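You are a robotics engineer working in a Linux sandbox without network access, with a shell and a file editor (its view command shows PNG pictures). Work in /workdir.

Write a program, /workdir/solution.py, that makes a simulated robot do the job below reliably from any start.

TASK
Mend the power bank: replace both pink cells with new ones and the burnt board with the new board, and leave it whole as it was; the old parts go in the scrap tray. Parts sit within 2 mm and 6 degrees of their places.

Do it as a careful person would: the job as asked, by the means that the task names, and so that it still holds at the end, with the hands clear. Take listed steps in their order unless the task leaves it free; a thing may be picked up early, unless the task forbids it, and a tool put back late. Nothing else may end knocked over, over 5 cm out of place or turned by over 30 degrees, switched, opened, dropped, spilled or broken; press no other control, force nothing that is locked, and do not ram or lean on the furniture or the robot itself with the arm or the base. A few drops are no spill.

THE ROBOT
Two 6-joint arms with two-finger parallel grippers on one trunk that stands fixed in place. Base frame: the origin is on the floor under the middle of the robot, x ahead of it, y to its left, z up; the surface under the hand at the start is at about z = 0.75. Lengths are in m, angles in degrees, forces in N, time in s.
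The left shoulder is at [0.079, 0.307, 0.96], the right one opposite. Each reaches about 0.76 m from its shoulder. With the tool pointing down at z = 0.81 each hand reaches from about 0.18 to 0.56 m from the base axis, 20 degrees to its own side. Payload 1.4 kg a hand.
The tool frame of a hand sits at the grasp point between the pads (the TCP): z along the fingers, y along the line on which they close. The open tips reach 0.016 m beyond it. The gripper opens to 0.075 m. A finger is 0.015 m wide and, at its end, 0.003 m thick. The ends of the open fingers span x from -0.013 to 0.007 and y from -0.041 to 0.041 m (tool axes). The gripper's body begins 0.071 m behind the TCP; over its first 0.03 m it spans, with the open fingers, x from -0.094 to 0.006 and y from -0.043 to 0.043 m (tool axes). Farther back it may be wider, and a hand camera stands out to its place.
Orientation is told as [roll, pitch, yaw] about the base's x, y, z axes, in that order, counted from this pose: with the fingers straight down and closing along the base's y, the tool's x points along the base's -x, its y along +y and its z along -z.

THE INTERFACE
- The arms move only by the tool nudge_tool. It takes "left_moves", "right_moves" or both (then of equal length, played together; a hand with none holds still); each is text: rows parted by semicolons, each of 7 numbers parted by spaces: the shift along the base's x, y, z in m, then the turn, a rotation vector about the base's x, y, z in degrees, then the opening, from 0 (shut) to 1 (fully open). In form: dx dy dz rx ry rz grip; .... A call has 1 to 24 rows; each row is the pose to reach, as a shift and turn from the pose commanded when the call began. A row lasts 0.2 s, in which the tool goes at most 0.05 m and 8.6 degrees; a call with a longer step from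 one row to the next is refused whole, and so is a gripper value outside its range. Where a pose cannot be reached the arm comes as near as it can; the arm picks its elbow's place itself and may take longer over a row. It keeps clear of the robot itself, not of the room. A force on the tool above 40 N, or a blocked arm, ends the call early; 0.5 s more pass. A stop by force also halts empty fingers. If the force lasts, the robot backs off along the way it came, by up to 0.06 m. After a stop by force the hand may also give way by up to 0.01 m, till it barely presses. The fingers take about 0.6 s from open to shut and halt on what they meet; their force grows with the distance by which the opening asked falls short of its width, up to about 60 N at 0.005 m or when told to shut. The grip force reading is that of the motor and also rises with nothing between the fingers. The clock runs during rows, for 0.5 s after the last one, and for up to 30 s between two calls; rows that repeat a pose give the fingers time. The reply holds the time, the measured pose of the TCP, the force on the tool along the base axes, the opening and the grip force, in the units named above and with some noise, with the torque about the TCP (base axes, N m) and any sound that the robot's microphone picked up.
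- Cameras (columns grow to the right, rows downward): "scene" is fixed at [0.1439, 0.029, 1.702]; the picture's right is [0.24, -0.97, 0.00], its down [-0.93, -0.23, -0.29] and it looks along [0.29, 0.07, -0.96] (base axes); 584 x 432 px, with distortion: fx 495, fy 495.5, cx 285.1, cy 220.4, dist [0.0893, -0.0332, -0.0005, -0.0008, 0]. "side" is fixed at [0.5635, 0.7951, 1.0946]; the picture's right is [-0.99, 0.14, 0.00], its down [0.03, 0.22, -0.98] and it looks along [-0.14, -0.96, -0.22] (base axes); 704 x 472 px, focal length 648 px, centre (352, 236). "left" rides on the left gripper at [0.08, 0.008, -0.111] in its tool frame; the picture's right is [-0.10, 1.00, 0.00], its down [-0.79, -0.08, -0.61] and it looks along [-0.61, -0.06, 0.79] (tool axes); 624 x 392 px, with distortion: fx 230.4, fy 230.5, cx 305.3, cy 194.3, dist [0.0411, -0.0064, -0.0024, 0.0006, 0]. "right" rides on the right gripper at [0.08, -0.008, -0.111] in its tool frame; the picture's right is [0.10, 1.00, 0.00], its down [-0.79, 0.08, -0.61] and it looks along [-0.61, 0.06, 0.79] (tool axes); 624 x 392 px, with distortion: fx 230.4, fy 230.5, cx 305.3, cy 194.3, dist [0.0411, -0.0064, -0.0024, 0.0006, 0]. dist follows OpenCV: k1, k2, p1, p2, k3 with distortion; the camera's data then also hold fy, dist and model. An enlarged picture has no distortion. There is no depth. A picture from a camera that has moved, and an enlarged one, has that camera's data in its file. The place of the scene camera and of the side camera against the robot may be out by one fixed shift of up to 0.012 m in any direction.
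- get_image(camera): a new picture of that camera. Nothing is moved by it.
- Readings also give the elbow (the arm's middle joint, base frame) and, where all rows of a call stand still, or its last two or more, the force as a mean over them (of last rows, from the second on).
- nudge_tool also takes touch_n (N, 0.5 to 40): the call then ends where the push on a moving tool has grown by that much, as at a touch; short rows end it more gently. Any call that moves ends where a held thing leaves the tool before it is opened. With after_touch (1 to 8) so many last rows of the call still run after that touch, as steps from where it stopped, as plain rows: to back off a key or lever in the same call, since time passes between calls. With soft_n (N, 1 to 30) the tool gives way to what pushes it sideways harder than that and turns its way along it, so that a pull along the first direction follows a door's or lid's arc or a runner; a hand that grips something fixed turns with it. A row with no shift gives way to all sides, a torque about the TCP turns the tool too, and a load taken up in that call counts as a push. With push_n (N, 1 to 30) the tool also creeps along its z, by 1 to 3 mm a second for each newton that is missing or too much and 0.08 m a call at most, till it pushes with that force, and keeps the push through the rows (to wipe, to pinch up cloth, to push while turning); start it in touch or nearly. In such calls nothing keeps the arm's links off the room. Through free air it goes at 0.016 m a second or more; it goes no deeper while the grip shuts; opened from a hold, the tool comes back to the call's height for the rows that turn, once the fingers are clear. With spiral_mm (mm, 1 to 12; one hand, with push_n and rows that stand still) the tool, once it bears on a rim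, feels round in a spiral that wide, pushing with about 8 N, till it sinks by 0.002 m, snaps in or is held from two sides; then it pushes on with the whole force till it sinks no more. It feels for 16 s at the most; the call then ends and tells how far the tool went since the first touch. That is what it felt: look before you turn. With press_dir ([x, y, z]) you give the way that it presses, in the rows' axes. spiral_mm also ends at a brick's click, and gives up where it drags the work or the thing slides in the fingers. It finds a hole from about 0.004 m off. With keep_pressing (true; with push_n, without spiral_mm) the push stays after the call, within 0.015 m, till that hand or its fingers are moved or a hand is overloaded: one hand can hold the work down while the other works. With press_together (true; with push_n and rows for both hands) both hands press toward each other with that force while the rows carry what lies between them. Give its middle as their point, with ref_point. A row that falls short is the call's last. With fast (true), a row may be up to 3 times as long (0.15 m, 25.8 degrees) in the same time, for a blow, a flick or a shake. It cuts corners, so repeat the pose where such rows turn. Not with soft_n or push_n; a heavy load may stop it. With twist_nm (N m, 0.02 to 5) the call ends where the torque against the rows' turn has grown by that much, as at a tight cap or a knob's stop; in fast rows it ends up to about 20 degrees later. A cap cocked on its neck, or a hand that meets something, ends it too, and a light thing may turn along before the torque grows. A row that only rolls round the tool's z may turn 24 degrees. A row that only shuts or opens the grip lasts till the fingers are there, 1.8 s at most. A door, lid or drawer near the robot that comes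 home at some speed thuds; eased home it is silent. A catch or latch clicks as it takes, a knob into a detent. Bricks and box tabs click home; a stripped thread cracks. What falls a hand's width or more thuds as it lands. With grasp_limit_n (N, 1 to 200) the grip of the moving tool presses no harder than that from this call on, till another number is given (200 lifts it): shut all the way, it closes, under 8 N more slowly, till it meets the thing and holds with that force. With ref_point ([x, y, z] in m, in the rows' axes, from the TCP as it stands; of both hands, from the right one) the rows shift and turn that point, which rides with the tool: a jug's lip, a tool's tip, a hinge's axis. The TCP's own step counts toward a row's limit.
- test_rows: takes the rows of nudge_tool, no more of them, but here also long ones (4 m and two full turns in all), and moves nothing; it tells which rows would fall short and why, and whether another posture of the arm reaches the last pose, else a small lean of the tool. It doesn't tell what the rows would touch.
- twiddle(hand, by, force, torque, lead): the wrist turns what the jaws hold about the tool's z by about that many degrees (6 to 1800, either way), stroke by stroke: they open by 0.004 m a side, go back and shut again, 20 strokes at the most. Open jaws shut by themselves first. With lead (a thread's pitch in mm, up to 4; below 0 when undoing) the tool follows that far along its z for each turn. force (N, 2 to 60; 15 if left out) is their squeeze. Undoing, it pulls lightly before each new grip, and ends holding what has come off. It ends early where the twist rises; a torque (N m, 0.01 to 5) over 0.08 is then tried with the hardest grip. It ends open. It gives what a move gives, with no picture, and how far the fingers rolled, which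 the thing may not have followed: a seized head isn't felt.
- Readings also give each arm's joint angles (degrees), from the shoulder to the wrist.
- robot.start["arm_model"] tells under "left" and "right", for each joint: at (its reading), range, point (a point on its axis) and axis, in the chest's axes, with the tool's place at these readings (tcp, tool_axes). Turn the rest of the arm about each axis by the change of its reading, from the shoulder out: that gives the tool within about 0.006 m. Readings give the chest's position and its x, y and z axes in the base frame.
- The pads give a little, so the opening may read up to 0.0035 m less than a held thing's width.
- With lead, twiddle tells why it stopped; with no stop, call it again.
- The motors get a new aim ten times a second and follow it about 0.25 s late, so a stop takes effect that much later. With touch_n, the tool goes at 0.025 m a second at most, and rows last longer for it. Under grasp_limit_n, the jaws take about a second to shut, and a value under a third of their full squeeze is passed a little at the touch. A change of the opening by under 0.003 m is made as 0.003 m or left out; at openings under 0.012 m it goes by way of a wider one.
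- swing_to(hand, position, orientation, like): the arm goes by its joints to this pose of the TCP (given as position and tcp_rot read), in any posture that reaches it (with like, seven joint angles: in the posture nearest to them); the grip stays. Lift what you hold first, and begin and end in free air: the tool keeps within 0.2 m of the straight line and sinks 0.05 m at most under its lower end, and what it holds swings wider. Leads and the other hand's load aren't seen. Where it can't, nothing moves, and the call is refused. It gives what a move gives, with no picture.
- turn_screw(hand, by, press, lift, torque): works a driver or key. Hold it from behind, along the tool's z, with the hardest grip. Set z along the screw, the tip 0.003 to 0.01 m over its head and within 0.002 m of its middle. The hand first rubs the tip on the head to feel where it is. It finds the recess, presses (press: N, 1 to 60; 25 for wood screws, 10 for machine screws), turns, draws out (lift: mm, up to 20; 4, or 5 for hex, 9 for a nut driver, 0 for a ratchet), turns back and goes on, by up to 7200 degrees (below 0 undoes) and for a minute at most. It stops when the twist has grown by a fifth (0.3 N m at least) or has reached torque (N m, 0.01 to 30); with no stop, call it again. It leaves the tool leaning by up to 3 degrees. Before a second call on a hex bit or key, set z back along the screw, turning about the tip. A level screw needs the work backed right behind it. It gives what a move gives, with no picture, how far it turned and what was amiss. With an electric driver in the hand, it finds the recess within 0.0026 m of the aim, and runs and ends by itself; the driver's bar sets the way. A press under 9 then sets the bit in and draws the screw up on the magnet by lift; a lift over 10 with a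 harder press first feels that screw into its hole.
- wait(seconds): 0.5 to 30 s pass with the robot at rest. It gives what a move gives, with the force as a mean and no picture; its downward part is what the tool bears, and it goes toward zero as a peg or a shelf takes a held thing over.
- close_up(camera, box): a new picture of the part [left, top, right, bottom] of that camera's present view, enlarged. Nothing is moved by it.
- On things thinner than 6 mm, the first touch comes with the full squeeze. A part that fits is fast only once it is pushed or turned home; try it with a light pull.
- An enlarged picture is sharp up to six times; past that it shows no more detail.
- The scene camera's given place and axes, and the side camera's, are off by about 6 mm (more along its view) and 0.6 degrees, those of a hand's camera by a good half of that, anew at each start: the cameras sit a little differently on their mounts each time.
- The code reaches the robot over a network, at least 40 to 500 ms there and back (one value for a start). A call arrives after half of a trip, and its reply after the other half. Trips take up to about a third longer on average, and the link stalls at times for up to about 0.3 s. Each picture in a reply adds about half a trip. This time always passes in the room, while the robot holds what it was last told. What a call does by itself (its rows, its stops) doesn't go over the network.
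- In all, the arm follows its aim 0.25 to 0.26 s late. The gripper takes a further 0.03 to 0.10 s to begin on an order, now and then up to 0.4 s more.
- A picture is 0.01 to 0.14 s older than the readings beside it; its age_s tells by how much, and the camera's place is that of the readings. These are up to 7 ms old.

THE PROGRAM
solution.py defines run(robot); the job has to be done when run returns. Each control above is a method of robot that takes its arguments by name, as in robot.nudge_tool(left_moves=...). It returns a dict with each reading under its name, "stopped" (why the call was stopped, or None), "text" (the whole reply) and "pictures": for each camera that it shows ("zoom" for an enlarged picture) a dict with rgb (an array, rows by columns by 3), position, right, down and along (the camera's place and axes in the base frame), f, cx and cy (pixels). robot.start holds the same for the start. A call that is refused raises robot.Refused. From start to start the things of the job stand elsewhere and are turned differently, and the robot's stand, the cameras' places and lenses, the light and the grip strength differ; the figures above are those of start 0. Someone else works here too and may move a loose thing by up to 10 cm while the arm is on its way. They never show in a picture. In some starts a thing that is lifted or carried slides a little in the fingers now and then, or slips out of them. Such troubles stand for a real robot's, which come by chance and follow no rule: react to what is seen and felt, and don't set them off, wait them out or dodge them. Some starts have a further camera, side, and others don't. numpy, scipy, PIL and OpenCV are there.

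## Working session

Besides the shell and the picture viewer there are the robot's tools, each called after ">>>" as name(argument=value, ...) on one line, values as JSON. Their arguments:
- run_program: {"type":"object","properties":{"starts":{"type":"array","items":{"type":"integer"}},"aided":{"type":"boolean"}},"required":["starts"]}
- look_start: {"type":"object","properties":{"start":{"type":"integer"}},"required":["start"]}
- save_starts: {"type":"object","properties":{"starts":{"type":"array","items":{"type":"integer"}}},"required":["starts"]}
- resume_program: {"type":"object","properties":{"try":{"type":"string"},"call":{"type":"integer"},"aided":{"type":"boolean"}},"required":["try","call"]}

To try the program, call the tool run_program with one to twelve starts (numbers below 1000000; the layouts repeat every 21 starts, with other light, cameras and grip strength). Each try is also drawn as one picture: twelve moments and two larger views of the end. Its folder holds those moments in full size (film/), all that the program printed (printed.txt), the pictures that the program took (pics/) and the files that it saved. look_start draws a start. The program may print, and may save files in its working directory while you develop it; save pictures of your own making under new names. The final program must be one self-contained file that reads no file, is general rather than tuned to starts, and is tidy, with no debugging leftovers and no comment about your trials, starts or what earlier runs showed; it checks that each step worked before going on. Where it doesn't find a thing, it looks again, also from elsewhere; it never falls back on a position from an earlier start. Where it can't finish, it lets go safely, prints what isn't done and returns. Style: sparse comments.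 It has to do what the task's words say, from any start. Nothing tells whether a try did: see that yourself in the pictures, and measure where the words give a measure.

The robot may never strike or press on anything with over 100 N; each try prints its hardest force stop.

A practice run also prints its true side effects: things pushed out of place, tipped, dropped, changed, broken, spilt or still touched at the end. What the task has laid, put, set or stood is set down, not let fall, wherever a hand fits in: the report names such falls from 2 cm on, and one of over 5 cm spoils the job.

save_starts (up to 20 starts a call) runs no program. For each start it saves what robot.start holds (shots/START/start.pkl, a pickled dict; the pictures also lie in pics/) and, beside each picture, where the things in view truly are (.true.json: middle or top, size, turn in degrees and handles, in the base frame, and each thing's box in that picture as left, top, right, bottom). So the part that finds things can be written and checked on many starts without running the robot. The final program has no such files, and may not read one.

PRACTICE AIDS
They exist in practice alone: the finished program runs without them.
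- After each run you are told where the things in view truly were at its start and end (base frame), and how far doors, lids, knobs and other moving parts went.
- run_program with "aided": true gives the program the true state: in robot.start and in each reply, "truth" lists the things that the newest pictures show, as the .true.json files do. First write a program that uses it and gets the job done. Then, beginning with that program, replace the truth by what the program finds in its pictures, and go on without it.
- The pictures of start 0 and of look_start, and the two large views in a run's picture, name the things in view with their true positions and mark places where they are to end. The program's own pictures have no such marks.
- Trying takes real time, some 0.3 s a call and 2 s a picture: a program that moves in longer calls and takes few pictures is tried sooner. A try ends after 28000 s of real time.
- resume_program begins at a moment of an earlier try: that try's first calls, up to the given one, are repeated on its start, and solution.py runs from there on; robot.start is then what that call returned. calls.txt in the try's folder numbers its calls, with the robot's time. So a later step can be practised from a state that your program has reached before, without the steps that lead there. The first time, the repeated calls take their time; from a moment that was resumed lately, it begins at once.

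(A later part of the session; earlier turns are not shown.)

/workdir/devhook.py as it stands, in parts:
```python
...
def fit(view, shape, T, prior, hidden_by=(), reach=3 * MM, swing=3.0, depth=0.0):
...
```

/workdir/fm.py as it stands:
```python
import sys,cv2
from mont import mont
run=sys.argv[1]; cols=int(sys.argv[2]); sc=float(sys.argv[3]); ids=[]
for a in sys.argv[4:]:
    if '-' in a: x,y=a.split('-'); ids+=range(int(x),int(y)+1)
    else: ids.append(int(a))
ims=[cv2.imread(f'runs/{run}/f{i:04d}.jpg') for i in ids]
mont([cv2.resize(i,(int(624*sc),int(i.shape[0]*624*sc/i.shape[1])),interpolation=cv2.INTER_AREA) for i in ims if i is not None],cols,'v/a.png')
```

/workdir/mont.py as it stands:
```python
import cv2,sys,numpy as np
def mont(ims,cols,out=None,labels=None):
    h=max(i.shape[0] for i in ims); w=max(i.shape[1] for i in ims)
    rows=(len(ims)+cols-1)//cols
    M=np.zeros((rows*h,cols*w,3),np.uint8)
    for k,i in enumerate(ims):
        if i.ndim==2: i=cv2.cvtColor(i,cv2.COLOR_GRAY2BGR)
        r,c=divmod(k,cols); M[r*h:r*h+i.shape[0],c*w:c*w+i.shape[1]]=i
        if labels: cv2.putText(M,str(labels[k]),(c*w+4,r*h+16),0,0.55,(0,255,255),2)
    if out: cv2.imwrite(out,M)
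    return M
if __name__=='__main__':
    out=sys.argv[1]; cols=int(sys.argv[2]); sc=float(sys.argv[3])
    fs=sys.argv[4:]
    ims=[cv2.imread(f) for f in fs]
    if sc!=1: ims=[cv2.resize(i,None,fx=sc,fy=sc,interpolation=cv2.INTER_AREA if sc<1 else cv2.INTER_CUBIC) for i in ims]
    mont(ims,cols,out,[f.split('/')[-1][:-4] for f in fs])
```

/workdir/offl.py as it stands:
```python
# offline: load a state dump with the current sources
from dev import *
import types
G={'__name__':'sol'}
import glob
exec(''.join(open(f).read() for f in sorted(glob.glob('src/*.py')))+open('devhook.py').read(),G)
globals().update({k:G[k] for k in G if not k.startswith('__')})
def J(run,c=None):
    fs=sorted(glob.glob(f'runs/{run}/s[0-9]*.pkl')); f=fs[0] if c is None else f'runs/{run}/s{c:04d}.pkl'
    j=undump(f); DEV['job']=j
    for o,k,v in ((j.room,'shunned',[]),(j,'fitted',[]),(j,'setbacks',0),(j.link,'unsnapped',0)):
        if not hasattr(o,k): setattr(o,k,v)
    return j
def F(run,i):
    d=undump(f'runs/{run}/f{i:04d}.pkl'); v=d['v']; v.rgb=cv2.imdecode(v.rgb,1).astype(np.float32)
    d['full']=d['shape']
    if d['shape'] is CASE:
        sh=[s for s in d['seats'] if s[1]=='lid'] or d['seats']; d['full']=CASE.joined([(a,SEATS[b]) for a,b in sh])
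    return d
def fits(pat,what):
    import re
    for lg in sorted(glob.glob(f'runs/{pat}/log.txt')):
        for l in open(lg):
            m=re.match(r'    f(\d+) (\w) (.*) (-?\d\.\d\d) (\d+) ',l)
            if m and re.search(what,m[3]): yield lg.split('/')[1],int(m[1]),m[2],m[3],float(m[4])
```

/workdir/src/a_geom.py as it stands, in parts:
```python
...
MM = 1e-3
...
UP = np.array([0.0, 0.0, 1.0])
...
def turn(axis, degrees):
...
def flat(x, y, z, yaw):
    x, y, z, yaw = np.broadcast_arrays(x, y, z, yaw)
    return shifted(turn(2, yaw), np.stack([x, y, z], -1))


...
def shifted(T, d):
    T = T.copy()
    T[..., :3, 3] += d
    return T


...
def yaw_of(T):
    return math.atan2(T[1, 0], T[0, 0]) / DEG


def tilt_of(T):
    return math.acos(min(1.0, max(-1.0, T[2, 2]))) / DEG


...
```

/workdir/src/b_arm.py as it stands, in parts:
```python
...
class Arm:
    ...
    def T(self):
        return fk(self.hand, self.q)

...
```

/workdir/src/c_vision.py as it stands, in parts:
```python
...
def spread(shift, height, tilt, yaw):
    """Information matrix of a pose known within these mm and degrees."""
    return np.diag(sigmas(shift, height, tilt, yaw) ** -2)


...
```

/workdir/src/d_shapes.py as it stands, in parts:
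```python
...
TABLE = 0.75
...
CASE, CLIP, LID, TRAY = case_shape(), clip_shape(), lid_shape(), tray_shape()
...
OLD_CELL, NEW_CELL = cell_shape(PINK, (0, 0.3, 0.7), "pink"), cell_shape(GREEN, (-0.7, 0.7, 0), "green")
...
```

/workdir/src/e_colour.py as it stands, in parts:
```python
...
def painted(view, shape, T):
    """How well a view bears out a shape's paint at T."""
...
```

View /workdir/v/a.png

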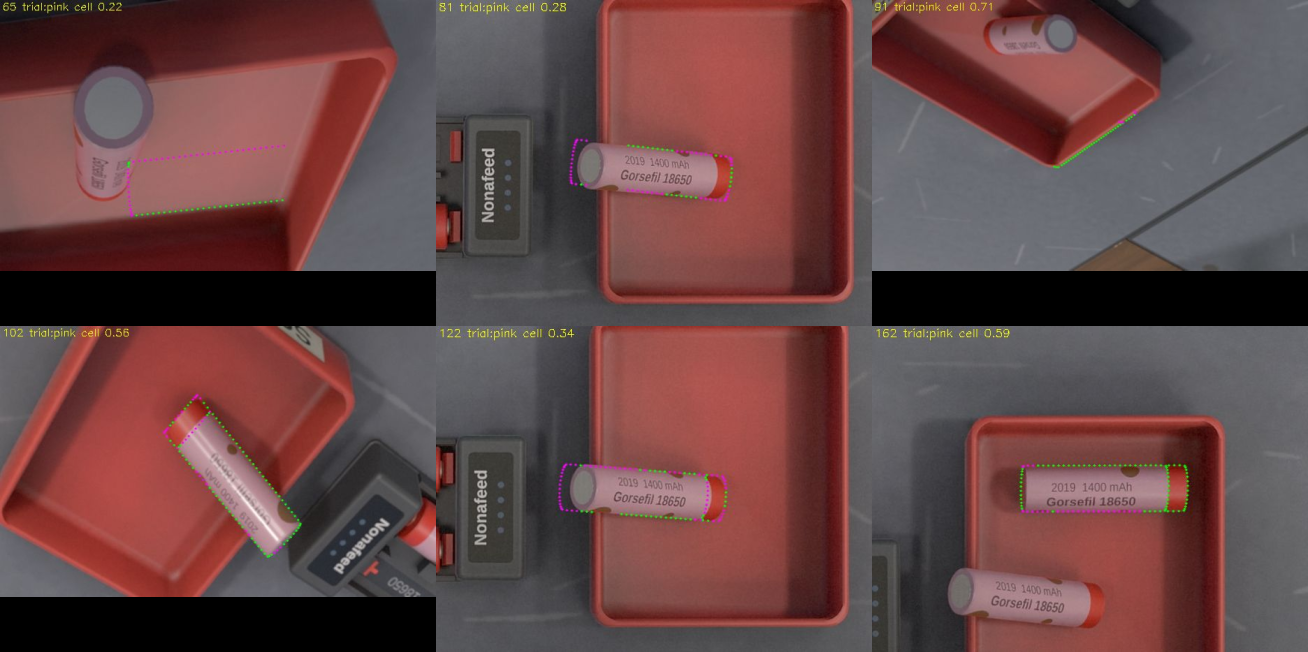

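```bash
cd /workdir && for r in 143 142 149; do echo "=== $r"; ./ctx 060_start$r 9 5 | grep -v "trial:" | cut -c1-190; done
```

```text
=== 143
PULL_OUT c385 burnt board [right cost 0.6 A tilt -25 roll 0/0 last [ 612. -161.] 32]
HOLD_CASE c385 left [53.  0.] 90 
  way left cost 0.0 top 360
    f124 l m:power bank 0.73 308 [-0.4 0.5 1.3 -0.2 -0.1 0.1]
    f125 l m:power bank 0.74 309 [-1. 0.1 0.1 -0.2 0.6 0.2]
  down [-0.7 -1.2 -0.6 -0.2 0.1 -0. ] q [ 11. 48. 86. 62. 68. -32.] F [-0.3 -0.7 -2.9]
  press 23  -> [ 2.5 1.3 -2.8 0.3 -0.4 -0.1] over 60
  way right cost 0.0 top 359
  >> c397 nudge_tool  right hand out of reach, approached as far as the arm can: row 3 (row 3: the arm would meet the other arm; short by 0.
  !! c398 the right arm was stopped: out of reach
RECOVER c398
  way left cost 0.0 top 373
TRACE c402 burnt board board
PULL_OUT c402 burnt board [right cost 3.8 A tilt -40 roll 0/0 last [ 619. -157.] 32]
HOLD_CASE c402 left [53.  0.] 90 
--
  way right cost 0.0 top 62
    f134 r held:burnt board 0.40 51 [ 0.1 -0.1 0.1 0.7 -2. -1.5]
    f135 r held:burnt board 0.35 56 [-5.6 -3.5 -1. -1.2 3. -0.2]
    f136 r m:scrap tray 0.84 108 [ 1.5 0.8 0.2 0.2 0. -0. ]
    f137 r held:burnt board 0.42 55 [-0.1 0.3 -0.2 1.7 -1.8 1.1]
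    f138 r held:burnt board 0.42 66 [ 6. 1.7 -5.5 -0.5 0.2 -1.5]
    f139 r m:scrap tray 0.88 119 [-0.7 0.1 -0.7 -0.2 -0.1 -0. ]
  MOVED red scrap tray [4. 2. 0.] c447-448
  down [11.5 -3. 18.1 -0.7 -2.9 0.2] q [ 13. 54. 77. 7. 76. -15.] F [ 2. 0.8 -6.1]
  !! c449 something is in the way of the burnt board
RECOVER c449
SET_DOWN c452 burnt board [ 619. -158.] 32 scrap tray
  way right cost 0.0 top 68
    f140 r held:burnt board 0.35 44 [ 0.1 0.1 -0.4 -0.1 -0. -0.9]
    f141 r held:burnt board 0.36 49 [ 4.5 4.5 -5.3 -0.1 1. 0.8]
=== 142
  grip 0 -> 16.8
  way right cost 0.0 top 365
    f73 l held:pink cell 0.73 59 [ 0.3 0. 2.1 1.6 -0.8 0.2]
SET_DOWN c187 pink cell [ 265. -219.] -120 scrap tray
  way left cost 0.0 top 77
    f74 l held:pink cell 0.50 36 [-0.1 0.2 1.3 0.8 -0.4 0.2]
    f75 l held:pink cell 0.63 45 [-1.6 -2.6 1.1 2.6 -1.5 0. ]
    f76 l m:scrap tray 0.46 68 [ -0.4 -10.3 1.2 -0.1 -0.2 -0.9]
    f77 l m:scrap tray 0.51 68 [ -1.7 -19.9 7.1 -1.3 0. -1.1]
  !! c189 the scrap tray is not to be seen
RECOVER c189
FIND c190 scrap tray
--
  >> c207 nudge_tool  right hand out of reach, approached as far as the arm can: row 12 (row 12: the arm would meet the other arm; short by 
  !! c208 the right arm was stopped: out of reach
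RECOVER c208
FIND c208 scrap tray
--
  way right cost 0.0 top 382
  >> c226 nudge_tool  right hand out of reach, approached as far as the arm can: row 12 (row 12: the arm would meet the other arm; short by 
  !! c227 the right arm was stopped: out of reach
RECOVER c227
LAY_ASIDE c227 pink cell
SET_DOWN c227 pink cell [ 380. -200.] -90 
  way right cost 0.0 top 382
  way left cost 0.0 top 86
=== 149
    f129 l m:power bank 0.75 414 [ 0.8 1.3 -0.5 0.3 0.2 0.1]
    f130 l m:power bank 0.75 412 [ 0.4 1.1 -0.3 0.2 0.2 0.1]
  down [-0.3 1.7 0. 0.3 -0. 0.1] q [ 25. 47. 87. 48. 49. -96.] F [ 0. -0.2 -0.8]
    fine [ 0.1 0.3 -1.3] F -0.2
    fine [ 0. 0.3 -1.3] F 0.1
  grip 0 -> 50.4
  grip 56 -> 56.4
  grip 0 -> 50.5
  grip 56 -> 55.5
  !! c383 the fingers missed the burnt board
RECOVER c383
  way right cost 0.0 top 376
TRACE c389 burnt board board
PULL_OUT c389 burnt board [left cost 9.0 A tilt -30 roll 0/0 last [ 395. -168.] -13]
HOLD_CASE c389 right [54.  5.] -60 
```

```bash
cd /workdir && sed -n 40,300p src/b_arm.py
```

```text
    A = turn(2, -side * q[0])
    ahead, across, up = (A[..., :3, i] for i in range(3))
    pitch = q[1] + q[2] + q[3]
    places = [root(hand) + 0 * up]
    for length, rise in ((0.02, 0 * pitch), (UPPER, 90 - q[1]), (FORE, 90 + BEND - q[1] - q[2]), (NECK, 90 - pitch)):
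        places.append(places[-1] + length * (ahead * np.cos(rise * DEG)[..., None] + up * np.sin(rise * DEG)[..., None]))
    B = A @ turn(1, pitch - 180)
    T = B @ turn(0, side * (q[4] - 90)) @ turn(2, side * q[5]) @ DOWN
    T[..., :3, 3] = places[-1] - T[..., :3, :3] @ WRIST
    axes = [-side * up, across, across, across, side * B[..., :3, 0], -side * T[..., :3, 2]]
    return T, np.stack(places + places[-1:], -2), np.stack(axes, -2)


def fk(hand, q):
    return links(hand, q)[0]


def jacobian(hand, q):
    T, places, axes = links(hand, q)
    return np.vstack([np.cross(axes, T[:3, 3] - places).T, axes.T])


def bend(hand, q, force):
    """How far the soft joints must be aimed beyond q for the tool to press with a force."""
    T, places, axes = links(hand, q)
    return np.cross(axes, T[..., None, :3, 3] - places) @ force / STIFFNESS


def overshoot(hand, q, aim):
    return np.linalg.norm(fk(hand, aim)[..., :3, 3] - fk(hand, q)[..., :3, 3], axis=-1)


def posture_cost(q):
    """Grows as joints near their limits or the elbow nears straight."""
    room = np.minimum(q - LIMITS[:, 0] - (0, 0, 30, 0, 0, 0), LIMITS[:, 1] - q + (0, 0, 0, 8, 0, 0))
    return (4 * np.maximum(0, 1.5 - room / 12) ** 2 + 5 * np.maximum(0, 6 - room) + 8 * np.maximum(0, q - LIMITS[:, 1])).sum(-1)


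def between(A, B, t):
    return nudged(A, t * gap(B, A))


class Estimate:
    """One Kalman filter for the arms' errors, the cameras' mounts and the places of things."""

    def __init__(self):
        self.P = np.zeros((0, 0))
        self.value, self.slot = {}, {}

    def set(self, key, value, sigma):
        if key not in self.slot:
            self.slot[key] = slice(len(self.P), len(self.P) + 6)
            self.P = np.pad(self.P, (0, 6))
        self.value[key] = value
        self.fade(key, np.zeros(6), sigma)

    def fade(self, key, keep, sigma):
        s = self.slot[key]
        self.P[s] *= keep[:, None]
        self.P[:, s] *= keep
        self.P[s, s] += np.diag(np.square(sigma))

    def matrix(self, parts):
        H = np.zeros((6, len(self.P)))
        for key, block in parts.items():
            H[:, self.slot[key]] = block
        return H

    def doubt(self, parts):
        H = self.matrix(parts)
        return H @ self.P @ H.T

    def update(self, parts, miss, noise):
        H = self.matrix(parts)
        K = self.P @ H.T @ np.linalg.inv(H @ self.P @ H.T + noise)
        step = K @ miss
        keep = np.eye(len(self.P)) - K @ H
        self.P = keep @ self.P @ keep.T + K @ noise @ K.T
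        for key, s in self.slot.items():
            v = self.value[key]
            self.value[key] = nudged(v, step[s]) if v.ndim == 2 else v + step[s]


def sigmas(shift, height, tilt, yaw):
    return np.array([shift * MM, shift * MM, height * MM, tilt * DEG, tilt * DEG, yaw * DEG])


def lever(r):
    """Takes a small motion to the same motion about a point r further on."""
    A = np.eye(6)
    A[:3, 3:] = np.cross(r, np.eye(3))
    return A


class Link:
    """The robot, its latest readings, and how many more catches were heard to open than to close."""

    def __init__(self, robot):
        self.robot = robot
        self.now = dict(robot.start)
        self.unsnapped = 0

    def call(self, name, **arguments):
        try:
            reply = getattr(self.robot, name)(**arguments)
        except self.robot.Refused as refusal:
            raise Trouble("%s was refused: %s" % (name, refusal))
        self.now.update(reply)
        heard = " ".join(line for line in reply.get("text", "").splitlines() if line.startswith("heard"))
        self.unsnapped += heard.count("pop") - heard.count("snap")
        return reply


class Arm:
    ZERO = np.array([1.2, 1.2, 1.2, 2.5, 1.5, 2.0])
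    PLAY = np.array([0.14, 0.08, 0.08, 0.12, 0.12, 0.12])
    PLAY_SPAN = np.array([0.3, 4, 4, 4, 2, 2])

    def __init__(self, link, estimate, hand):
        self.link, self.estimate, self.hand = link, estimate, hand
        self.opening, self.load = OPEN, None
        self.aim, self.lag, self.adrift = self.joints, np.zeros(6), True
        estimate.set((hand, "zero"), np.zeros(6), self.ZERO)
        estimate.set((hand, "play"), np.zeros(6), self.PLAY)
        estimate.set((hand, "mount"), np.eye(4), sigmas(4, 4, 0.4, 0.4))

    @property
    def reading(self):
        now = self.link.now
        R = Rotation.from_euler("xyz", now[self.hand + "_tcp_rot"], degrees=True).as_matrix()
        return pose(now[self.hand + "_position"], R) @ DOWN

    @property
    def joints(self):
        return ik(self.hand, self.reading)

    @property
    def error(self):
        return self.estimate.value[self.hand, "zero"] + self.estimate.value[self.hand, "play"]

    @property
    def q(self):
        return self.joints + self.error

    @property
    def T(self):
        return fk(self.hand, self.q)

    @property
    def mount(self):
        return self.estimate.value[self.hand, "mount"]

    @property
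    def width(self):
        return self.link.now[self.hand + "_gripper_width"] / MM

    @property
    def force(self):
        """The force that the soft joints put on what the tool touches."""
        J = jacobian(self.hand, self.joints)[:3]
        torque = (self.aim - self.joints) * STIFFNESS
        w = 1 / (FRICTION * STIFFNESS)
        return np.linalg.lstsq((J * w).T, torque * w, rcond=None)[0]

    def joints_for(self, T):
        return ik(self.hand, T) - self.error

    def above(self, T, height):
        """The pose so many mm over T, drawn towards the shoulder if the arm would be too straight."""
        T = shifted(T, UP * height * MM)
        back = unit((root(self.hand) - T[:3, 3]) * (1, 1, 0))
        for _ in range(int((height - 4) / 4)):
            if self.joints_for(T)[2] < 39:
                T = shifted(T, back * MM)
        return T

    def rest(self):
        self.link.call("wait", seconds=0.5)

    def settle(self):
        """Make the commanded pose known again by aiming at the pose that is read."""
        now = self.link.now
        self.aim, self.adrift = self.joints, True
        with contextlib.suppress(Trouble):
            self.link.call("swing_to", hand=self.hand, position=list(now[self.hand + "_position"]),
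                           orientation=list(now[self.hand + "_tcp_rot"]), like=list(now[self.hand + "_joint angles"]))
            self.adrift = False

    def play(self, aims):
        """Run through joint aims, one row each."""
        before, stopped = self.joints, None
        for i in range(0, len(aims), 18):
            start = fk(self.hand, self.aim)
            rows = [np.r_[gap(fk(self.hand, q), start) / np.repeat([1, DEG], 3), self.opening / OPEN]
                    for q in aims[i:i + 18]]
            text = "; ".join(" ".join("%.6f" % v for v in row) for row in rows)
            reply = self.link.call("nudge_tool", **{self.hand + "_moves": text})
            self.aim = aims[i:i + 18][-1]
            stopped = reply["stopped"] or ("out of reach" if "out of reach" in reply["text"] else None)
            if stopped:
                self.settle()
                break
        keep = np.exp(-np.abs(self.joints - before) / self.PLAY_SPAN)
        self.estimate.value[self.hand, "play"] *= keep
        self.estimate.fade((self.hand, "play"), keep, self.PLAY * np.sqrt(1 - keep ** 2))
        if self.load and self.opening == 0 and self.width < self.load.width - 5:
            raise Trouble("the %s slipped from the fingers" % self.load.name)
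        if stopped:
            raise Trouble("the %s arm was stopped: %s" % (self.hand, stopped))

    def glide(self, corners, step=0.03, least=3):
        """Move the aim through joint-space corners, easing in and out."""
        knots = [self.aim]
        for corner in corners:
            knots += list(np.linspace(knots[-1], np.clip(corner, *LIMITS.T), 9)[1:])
        poses = [fk(self.hand, q) for q in knots]
        moves = np.array([gap(b, a) for a, b in zip(poses, poses[1:])])
        turns = np.maximum(np.linalg.norm(moves[:, 3:], axis=1) / DEG, np.abs(np.diff(knots, axis=0)).max(1))
        rows = np.maximum(np.linalg.norm(moves[:, :3], axis=1) / step, turns / min(6.5, step / 0.0035))
        way = np.r_[0, np.cumsum(rows + 1e-9)]
        count = max(least, math.ceil(way[-1]) + 2)
        speed = np.minimum(np.minimum(np.arange(1, count + 1), np.arange(count, 0, -1)), 3)
        stops = np.cumsum(speed) / speed.sum() * way[-1]
        self.play(list(np.array([np.interp(stops, way, column) for column in np.array(knots).T]).T))

    def move(self, T, step=0.012):
        """Take the tool along a straight line to T, leading the joints by their friction."""
        start = self.T
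        if posture_cost(self.joints_for(T)) > 70:
            raise Trouble("a pose is out of reach")
        count = 1 + int(norm(gap(T, start)[:3]) / 0.01)
        path = [self.joints_for(between(start, T, (i + 1) / count)) for i in range(count)]
        self.lag = np.clip((path[-1] - self.joints) / 0.5, -1, 1) * FRICTION
        self.glide([q + self.lag for q in path], step)

    def creep(self, T, gain=0.6):
        """A short step to T that makes up for how the joints have been trailing their aim."""
        self.lag += gain * (self.aim - self.joints - self.lag)
        self.glide([self.joints_for(T) + self.lag], 0.004, 2)

    def press(self, newtons):
        """Bear down on what the tool touches."""
        q = self.joints
        lead = bend(self.hand, q, -newtons * UP)
        self.glide([q + lead * min(1, MOST_OVERSHOOT / overshoot(self.hand, q, q + lead))], 0.012)

    def relax(self):
        self.press(2)
        self.glide([self.joints], 0.02)

    def grip(self, opening):
        self.opening = min(OPEN, max(0.0, opening))
        self.play([self.aim] * 3)
```

```bash
cd /workdir && grep -n "f1[23][0-9] \|f14[0-9] \|MOVED\|down \|press\|grip" runs/060_start143/log.txt | sed -n '/f128 /,/f149 /p' | cut -c1-150; grep -n "trial:scrap" runs/060_start142/log.txt | sed -n '4,40p' | cut -c1-100 | awk '$6>0.4'; python3 fm.py 060_start143 3 0.7 132 133 134 135 137 139; cp v/a.png v/b.png;  python3 fm.py 060_start142 3 0.7 76 77 78
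```

```text
271:    f128 r m:power bank 0.78 464 [-2.2 1.5 3.4 -0.1 0.1 0.5]
272:    f129 r m:power bank 0.75 490 [-0.7 -0.5 1.1 -0.2 0.2 -0. ]
273:    f130 r m:power bank 0.71 392 [ 0.2 -1.5 0.2 -0.2 0.3 -0.1]
274:    f131 r m:power bank 0.72 379 [ 0.2 -0.8 -0.1 -0.1 0.2 -0.1]
275:    f132 r m:power bank 0.73 401 [-0.5 -0.3 -0.2 -0.1 0.1 -0. ]
276:  down [-1.3 0.3 -1.8 -0.1 0.2 0. ] q [ 62. 37. 111. -9. 97. 12.] F [ 0.2 0.3 -0.5]
279:  grip 0 -> 42.3
282:    f133 r held:burnt board 0.62 87 [ 0.3 0.9 0.3 1.4 -1.6 -0.9]
285:    f134 r held:burnt board 0.40 51 [ 0.1 -0.1 0.1 0.7 -2. -1.5]
286:    f135 r held:burnt board 0.35 56 [-5.6 -3.5 -1. -1.2 3. -0.2]
287:    f136 r m:scrap tray 0.84 108 [ 1.5 0.8 0.2 0.2 0. -0. ]
288:    f137 r held:burnt board 0.42 55 [-0.1 0.3 -0.2 1.7 -1.8 1.1]
289:    f138 r held:burnt board 0.42 66 [ 6. 1.7 -5.5 -0.5 0.2 -1.5]
290:    f139 r m:scrap tray 0.88 119 [-0.7 0.1 -0.7 -0.2 -0.1 -0. ]
291:  MOVED red scrap tray [4. 2. 0.] c447-448
292:  down [11.5 -3. 18.1 -0.7 -2.9 0.2] q [ 13. 54. 77. 7. 76. -15.] F [ 2. 0.8 -6.1]
297:    f140 r held:burnt board 0.35 44 [ 0.1 0.1 -0.4 -0.1 -0. -0.9]
298:    f141 r held:burnt board 0.36 49 [ 4.5 4.5 -5.3 -0.1 1. 0.8]
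299:    f142 r m:scrap tray 0.86 113 [9.6 4.4 0.1 0.1 0. 0.2]
300:    f143 r held:burnt board 0.39 50 [ 0.2 0. -0.3 -0.3 -0.3 -1.3]
301:    f144 r held:burnt board 0.38 54 [ 2.2 0.1 -3.7 -1. 1.1 -1.2]
302:    f145 r m:scrap tray 0.87 115 [-1. 2.5 -0.1 -0.2 -0.1 0.2]
303:  MOVED red scrap tray [5. 2. 0.] c458-459
304:  down [10.1 -3.2 17.9 -0.6 -2.7 0.2] q [ 13. 56. 73. 9. 76. -15.] F [ 2.1 0.9 -5.7]
305:  press 4 z 14.1 -> z 15.0 over 36
306:  grip 52 -> 52.4
310:    f146 l m:new board 0.89 165 [-1.3 1.4 6.9 -0.2 -0.2 -0.1]
311:    f147 l m:new board 0.80 154 [ 0.1 0.3 -0.7 0. -0.1 0.1]
313:    f148 l m:new board 0.76 144 [ 0. 0.2 -0.9 0.3 0. 0.3]
314:    f149 l m:new board 0.82 152 [-0.3 -0.6 -0.7 0.3 0. 0.2]
14:    f14 s trial:scrap tray 0.88 138 [-0.1 -0.1 -1.1 1.5 1.3 0.1]
136:    f78 l trial:scrap tray 0.57 59 [-0.2 7.4 -1.9 0.9 -0.1 -0.5]
137:    f79 l trial:scrap tray 0.57 59 [-0.2 7.6 -1.8 0.8 -0.1 -0.5]
138:    f80 l trial:scrap tray 0.57 59 [-0.2 7.6 -1.8 0.8 -0.1 -0.5]
139:    f81 l trial:scrap tray 0.55 64 [-0.1 2.9 0.6 -0.8 0.1 -0.2]
140:    f82 l trial:scrap tray 0.41 47 [ 2.1 7.4 -2.5 0.5 0.4 -1.4]
141:    f83 l trial:scrap tray 0.41 47 [ 2.1 7.4 -2.5 0.5 0.4 -1.4]
142:    f84 l trial:scrap tray 0.41 47 [ 2.1 7.4 -2.5 0.5 0.4 -1.4]
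143:    f85 l trial:scrap tray 0.41 45 [-0.2 0.5 -0.1 0. 0.1 0.5]
144:    f86 l trial:scrap tray 0.47 45 [ 0.3 2.5 -1.7 -0. -0. -0.6]
145:    f87 l trial:scrap tray 0.47 45 [ 0.3 2.5 -1.8 -0.1 -0. -0.6]
146:    f88 l trial:scrap tray 0.47 45 [ 0.3 2.5 -1.8 -0.1 -0. -0.6]
147:    f89 l trial:scrap tray 0.49 46 [-0. 0. -0.1 -0.2 -0. -0. ]
148:    f90 s trial:scrap tray 0.41 40 [-8.5 -7. 0.3 -0. -0. 0.4]
149:    f91 s trial:scrap tray 0.42 40 [ -8.5 -10. 0.3 0. -0. 0.4]
150:    f92 s trial:scrap tray 0.41 40 [-8.5 -7. 0.3 -0. -0. 0.4]
151:    f93 s trial:scrap tray 0.43 41 [-0. -0. 0. -0. 0. 0.]
158:    f94 l trial:scrap tray 0.55 60 [ 0. 9.4 -1.4 0.5 -0. -0.6]
159:    f95 l trial:scrap tray 0.55 60 [ 0. 9.2 -1.5 0.6 -0. -0.5]
160:    f96 l trial:scrap tray 0.55 60 [ 0. 9.2 -1.5 0.6 -0. -0.5]
161:    f97 l trial:scrap tray 0.55 59 [-0. 0.9 0.2 0.1 0. -0.1]
162:    f98 l trial:scrap tray 0.42 48 [ 2.9 5.8 -2.2 0.3 0.4 -1.2]
163:    f99 l trial:scrap tray 0.42 48 [ 2.9 5.8 -2.2 0.3 0.4 -1.2]
164:    f100 l trial:scrap tray 0.42 48 [ 2.9 5.8 -2.2 0.3 0.4 -1.2]
165:    f101 l trial:scrap tray 0.42 48 [-0.1 0.3 -0.1 -0. 0.2 0.3]
166:    f102 l trial:scrap tray 0.49 44 [ 0.5 2.5 -1.4 0.7 -0.1 -0.5]
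167:    f103 l trial:scrap tray 0.49 44 [ 0.5 2.5 -1.4 0.6 -0.1 -0.5]
168:    f104 l trial:scrap tray 0.49 44 [ 0.5 2.5 -1.4 0.6 -0.1 -0.5]
169:    f105 l trial:scrap tray 0.48 45 [-0. -0. -0.1 0.5 -0.1 -0. ]
171:    f106 s trial:scrap tray 0.44 42 [-8.5 -5.3 0.3 0. -0. 0.2]
172:    f107 s trial:scrap tray 0.43 42 [-8.5 -8.3 0.3 0.1 -0. 0.2]
173:    f108 s trial:scrap tray 0.44 42 [-8.5 -5.3 0.3 0. -0. 0.2]
174:    f109 s trial:scrap tray 0.43 42 [-0. 0. -0. 0. -0. -0.]
189:    f111 l trial:scrap tray 0.83 131 [ 7.8 4.6 -1.9 0.6 0.4 -0.9]
190:    f112 l trial:scrap tray 0.83 131 [ 7.8 4.6 -1.9 0.6 0.4 -0.9]
191:    f113 l trial:scrap tray 0.83 131 [ 7.8 4.6 -1.9 0.6 0.4 -0.9]
192:    f114 l trial:scrap tray 0.83 131 [-0. -0. -0. 0.6 0.4 0. ]
```

View /workdir/v/b.png

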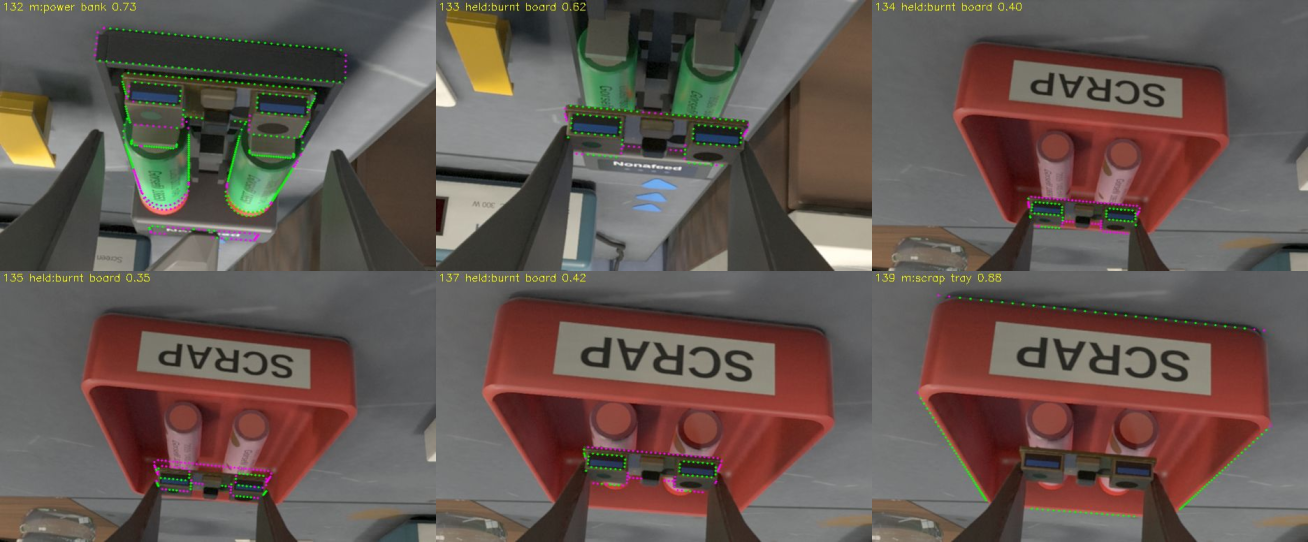

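View /workdir/v/a.png

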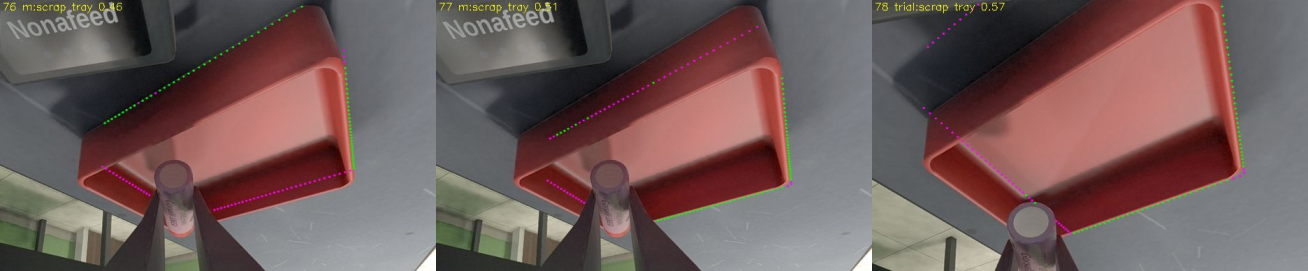

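```bash
cd /workdir && grep -n "tray\|surprise" runs/060_start142/log.txt | head -24 | cut -c1-140; sed -n 112,128p runs/060_start142/log.txt | cut -c1-150; python3 - <<'EOF'
from offl import *
for i in (76,78,111):
    d=F('060_start142',i); print(i,d['T0'][:3,3],yaw_of(d['T0']),tilt_of(d['T0']),d['T'][:3,3],yaw_of(d['T']),d['v'].eye)
d=F('060_start142',76)
for dz in (0,10,20,30):
  for yaw in (0,90):
    r=fit(d['v'],TRAY,shifted(d['T0'],dz*MM*UP)@turn(2,yaw),spread(20,10,3,10),d['h'],25*MM,10,10*MM); print(dz,yaw,round(r.merit,2),r.count,r.T[:3,3],yaw_of(r.T),tilt_of(r.T))
EOF
```

```text
11:    f11 s trial:scrap tray 0.87 137 [ -4.9 -4.7 -18.7 1.2 1.8 0. ]
12:    f12 s trial:scrap tray 0.87 137 [ -4.9 -4.7 -18.7 1.2 1.8 0. ]
13:    f13 s trial:scrap tray 0.87 137 [ -4.9 -4.7 -18.7 1.2 1.8 0. ]
14:    f14 s trial:scrap tray 0.88 138 [-0.1 -0.1 -1.1 1.5 1.3 0.1]
44:    f43 r m:scrap tray 0.52 95 [12.1 21.8 4.6 1.9 -1. -3.4]
45:    f44 r m:scrap tray 0.88 140 [ 7.7 25.3 21.8 1.4 -2.8 -3.3]
127:SET_DOWN c187 pink cell [ 265. -219.] -120 scrap tray
131:    f76 l m:scrap tray 0.46 68 [ -0.4 -10.3 1.2 -0.1 -0.2 -0.9]
132:    f77 l m:scrap tray 0.51 68 [ -1.7 -19.9 7.1 -1.3 0. -1.1]
133:  !! c189 the scrap tray is not to be seen
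135:FIND c190 scrap tray
136:    f78 l trial:scrap tray 0.57 59 [-0.2 7.4 -1.9 0.9 -0.1 -0.5]
137:    f79 l trial:scrap tray 0.57 59 [-0.2 7.6 -1.8 0.8 -0.1 -0.5]
138:    f80 l trial:scrap tray 0.57 59 [-0.2 7.6 -1.8 0.8 -0.1 -0.5]
139:    f81 l trial:scrap tray 0.55 64 [-0.1 2.9 0.6 -0.8 0.1 -0.2]
140:    f82 l trial:scrap tray 0.41 47 [ 2.1 7.4 -2.5 0.5 0.4 -1.4]
141:    f83 l trial:scrap tray 0.41 47 [ 2.1 7.4 -2.5 0.5 0.4 -1.4]
142:    f84 l trial:scrap tray 0.41 47 [ 2.1 7.4 -2.5 0.5 0.4 -1.4]
143:    f85 l trial:scrap tray 0.41 45 [-0.2 0.5 -0.1 0. 0.1 0.5]
144:    f86 l trial:scrap tray 0.47 45 [ 0.3 2.5 -1.7 -0. -0. -0.6]
145:    f87 l trial:scrap tray 0.47 45 [ 0.3 2.5 -1.8 -0.1 -0. -0.6]
146:    f88 l trial:scrap tray 0.47 45 [ 0.3 2.5 -1.8 -0.1 -0. -0.6]
147:    f89 l trial:scrap tray 0.49 46 [-0. 0. -0.1 -0.2 -0. -0. ]
148:    f90 s trial:scrap tray 0.41 40 [-8.5 -7. 0.3 -0. -0. 0.4]
  way left cost 0.0 top 357
    f68 l m:power bank 0.77 308 [-0.1 0.7 1.1 0.4 0. -0.6]
    f69 l m:power bank 0.81 473 [-0.1 0.7 0.5 0.4 -0.1 -0.1]
    f70 l m:power bank 0.80 467 [ 0.3 0.7 -0. 0.4 0. 0. ]
    f71 l m:power bank 0.78 423 [-0.2 0.3 -0.2 0.3 0. -0. ]
    wait
    f72 l m:power bank 0.79 426 [ 0.6 0.6 -0.1 0.2 -0. 0.1]
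  down [ 0.2 -1.1 -2.3 -0.3 -0. 0.1] q [ 47. 47. 86. 35. 63. -64.] F [ 0.1 -0.1 -0.4]
    fine [-0.6 0.6 -2.2] F 0.2
    fine [ 0.1 0.6 -2. ] F 0.8
    fine [-0.2 0.6 -1.9] F 1.1
    fine [-0.5 0.3 -1.7] F 1.5
  grip 0 -> 16.8
  way right cost 0.0 top 365
    f73 l held:pink cell 0.73 59 [ 0.3 0. 2.1 1.6 -0.8 0.2]
SET_DOWN c187 pink cell [ 265. -219.] -120 scrap tray
  way left cost 0.0 top 77
76 [ 0.3 -0.2  0.7] -89.81408164311766 0.03254712280406177 [ 0.3 -0.2  0.7] -90.70553282737299 [ 0.3 -0.1  0.9]
78 [ 0.3 -0.2  0.8] 0.0 0.0 [ 0.3 -0.2  0.7] -0.5357218586494854 [ 0.3 -0.1  0.9]
111 [ 0.3 -0.2  0.8] 90.0 0.0 [ 0.3 -0.2  0.7] 89.1446696685229 [ 0.4 -0.1  0.9]
0 0 0.51 68 [ 0.3 -0.2  0.7] -90.71410494159979 0.15405315003212056
0 90 0.73 98 [ 0.3 -0.2  0.7] -0.08163076505103688 3.866019408672605
10 0 0.8 111 [ 0.3 -0.2  0.7] -90.65346106864008 0.6757298903662741
10 90 0.53 63 [ 0.3 -0.2  0.7] -0.5586105007063064 0.7338277622044416
20 0 0.81 112 [ 0.3 -0.2  0.7] -90.65406474391334 0.6779568924626537
20 90 0.56 57 [ 0.3 -0.2  0.8] -0.3064464409389346 2.171405436670613
30 0 0.8 110 [ 0.3 -0.2  0.7] -90.65152084605246 0.6769780770057503
30 90 0.48 68 [ 0.3 -0.2  0.8] -0.7559437876288809 0.3725570967493568
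```

```bash
cd /workdir && python3 - <<'EOF'
from offl import *
for i in (11,14,43,44,76,78,111):
    d=F('060_start142',i); print(i,d['T0'][:3,3]*1e3,round(yaw_of(d['T0'])),d['T'][:3,3]*1e3,round(yaw_of(d['T'])),d['v'].eye*1e3)
EOF
```

```text
11 [ 311. -224.  750.] 90 [ 306.1 -228.7  731.3] 90 [ 474.5 -116.4 1642.4]
14 [ 306.1 -228.7  731.3] -90 [ 306.  -228.7  730.2] -90 [ 474.5 -116.4 1642.4]
43 [ 310.6 -232.7  731.3] -90 [ 322.7 -210.9  735.8] -93 [ 250.2 -159.2 1246.9]
44 [ 310.6 -232.7  731.3] -90 [ 318.4 -207.3  753. ] -93 [ 250.2 -159.2 1246.9]
76 [ 293.3 -227.2  731.3] -90 [ 292.9 -237.6  732.5] -91 [340.4 -94.7 857. ]
78 [ 304.3 -222.2  750. ] 0 [ 304.1 -214.8  748.1] -1 [340.5 -93.1 893.2]
111 [ 283.2 -231.7  750. ] 90 [ 291.  -227.1  748.1] 89 [384.5 -51.6 870.1]
```

```bash
cd /workdir && cat > t25.py <<'EOF'
from offl import *
d=F('058_start134',354); v=d['v']
p=d['T'][:3,3]; ray=(v.eye-p)/(v.eye-p)[2]
for q in (p+ray*(0.75-p[2]), np.r_[p[:2],0.75]):
    r=fit(v,LID,flat(*q,yaw_of(d['T']))@turn(2,180),d['prior'],d['h'],9*MM,10); print(r.merit,r.count)
for i in (65,66,80,81,82,83,91,102,103,122):
    d=F('060_start141',i); v=d['v']; T=d['T0']; p=T[:3,3]; ray=(v.eye-p)/(v.eye-p)[2]
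    out=[]
    for pitch in (30,-30):
        S=shifted(T,ray*(TABLE+0.027-p[2]))@turn(1,pitch)
        r=fit(v,OLD_CELL,S,spread(10,8,8,10),d['h'],9*MM,10,10*MM)
        out.append('%.2f %d %s yaw %d tilt %d paint %.2f'%(r.merit,r.count,(r.T[:3,3]*1e3).round(),yaw_of(r.T),np.degrees(np.arcsin(r.T[2,0])),painted(v,OLD_CELL,r.T) if hasattr(v,'mat') else -1))
    print(i,v.camera,(p*1e3).round(),round(yaw_of(T)),' | '.join(out))
EOF
python3 t25.py; sed -n 1,156p src/a_geom.py | grep -n "def " 
```

```text
0.7747338256271672 167
0.7748477831226266 167
65 left [ 386. -127.  759.] 0 0.23 30 [ 385. -112.  774.] yaw -18 tilt -15 paint 0.73 | 0.23 25 [ 385. -116.  778.] yaw 0 tilt 31 paint 0.57
66 left [ 370. -113.  759.] -90 0.25 43 [353. -98. 786.] yaw -102 tilt -39 paint 0.86 | 0.25 16 [370. -85. 777.] yaw -88 tilt 48 paint 0.58
80 scene [348. -89. 759.] -100 0.74 92 [346. -86. 789.] yaw -92 tilt -33 paint 0.93 | 0.55 63 [346. -85. 784.] yaw -98 tilt 43 paint 0.59
81 scene [350. -89. 759.] 60 0.55 54 [346. -85. 780.] yaw 81 tilt -42 paint 0.62 | 0.18 21 [355. -91. 779.] yaw 61 tilt 38 paint 0.57
82 scene [348. -89. 759.] 80 0.54 53 [346. -85. 780.] yaw 81 tilt -42 paint 0.64 | 0.50 69 [346. -85. 787.] yaw 87 tilt 32 paint 0.58
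83 scene [348. -89. 752.] 85 0.54 53 [346. -85. 780.] yaw 81 tilt -42 paint 0.65 | 0.50 64 [346. -86. 781.] yaw 87 tilt 31 paint 0.61
91 left [ 432. -141.  759.] 100 0.40 31 [ 417. -116.  774.] yaw 74 tilt -22 paint 0.03 | 0.43 35 [ 417. -122.  774.] yaw 106 tilt 22 paint 0.12
102 right [352. -91. 759.] -110 0.74 94 [345. -92. 782.] yaw -91 tilt -33 paint 0.92 | 0.41 49 [341. -97. 789.] yaw -109 tilt 14 paint 0.61
103 right [356. -89. 759.] 60 0.45 40 [342. -96. 786.] yaw 68 tilt -19 paint 0.60 | 0.56 77 [344. -92. 786.] yaw 88 tilt 33 paint 0.55
122 scene [344. -87. 781.] -100 0.74 94 [345. -83. 790.] yaw -92 tilt -33 paint 0.92 | 0.55 63 [345. -82. 784.] yaw -98 tilt 43 paint 0.59
28:    def __init__(self, thing):
35:def rot(vector):
39:def rotvec(R):
43:def pose(p=(0, 0, 0), R=None):
51:def turn(axis, degrees):
60:def flat(x, y, z, yaw):
65:def inv(T):
69:def apply(T, P):
74:def shifted(T, d):
80:def nudged(T, step):
84:def gap(A, B):
89:def apart(poses, T):
93:def yaw_of(T):
97:def tilt_of(T):
101:def wrap(degrees):
105:def norm(v):
109:def unit(v):
114:def ramp(value, low, high):
121:    def __init__(self, corners, planes=None):
127:    def at(self, T, grow=0.0):
131:    def distance(self, P):
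134:    def hides(self, eye, P, slack=0.4 * MM):
145:def block(x, y, z):
150:def prism(profile, y):
154:def rod(x, radius):
```

```bash
cd /workdir && cat > t25.py <<'EOF'
from offl import *
import time
for run,i in [('058_start134',353),('058_start134',354),('058_start134',349),('050_start113',251),('050_start122',181),('046_start59',210),('047_start77',40),('047_start77',207),('047_start80',176)]:
    d=F(run,i); v=d['v']; out=[]
    for dep in (0,4,6,10):
        t=time.time(); r=fit(v,LID,d['T0'],d['prior'],d['h'],9*MM,10,dep*MM); out.append('%.2f (%.2fs)'%(r.merit,time.time()-t))
    print(run,i,out)
EOF
python3 t25.py
```

```text
058_start134 353 ['0.77 (0.24s)', '0.95 (0.48s)', '0.95 (0.47s)', '0.95 (0.47s)']
058_start134 354 ['0.82 (0.22s)', '0.82 (0.49s)', '0.82 (0.47s)', '0.82 (0.48s)']
058_start134 349 ['0.95 (0.19s)', '0.95 (0.44s)', '0.95 (0.45s)', '0.95 (0.43s)']
050_start113 251 ['0.95 (0.20s)', '0.95 (0.42s)', '0.95 (0.43s)', '0.95 (0.45s)']
050_start122 181 ['0.41 (0.20s)', '0.41 (0.47s)', '0.44 (0.49s)', '0.44 (0.49s)']
046_start59 210 ['0.95 (0.22s)', '0.95 (0.55s)', '0.95 (0.50s)', '0.95 (0.48s)']
047_start77 40 ['0.95 (0.20s)', '0.95 (0.48s)', '0.95 (0.52s)', '0.95 (0.49s)']
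047_start77 207 ['0.95 (0.20s)', '0.95 (0.49s)', '0.95 (0.48s)', '0.95 (0.47s)']
047_start80 176 ['0.95 (0.19s)', '0.95 (0.48s)', '0.95 (0.47s)', '0.95 (0.46s)']
```

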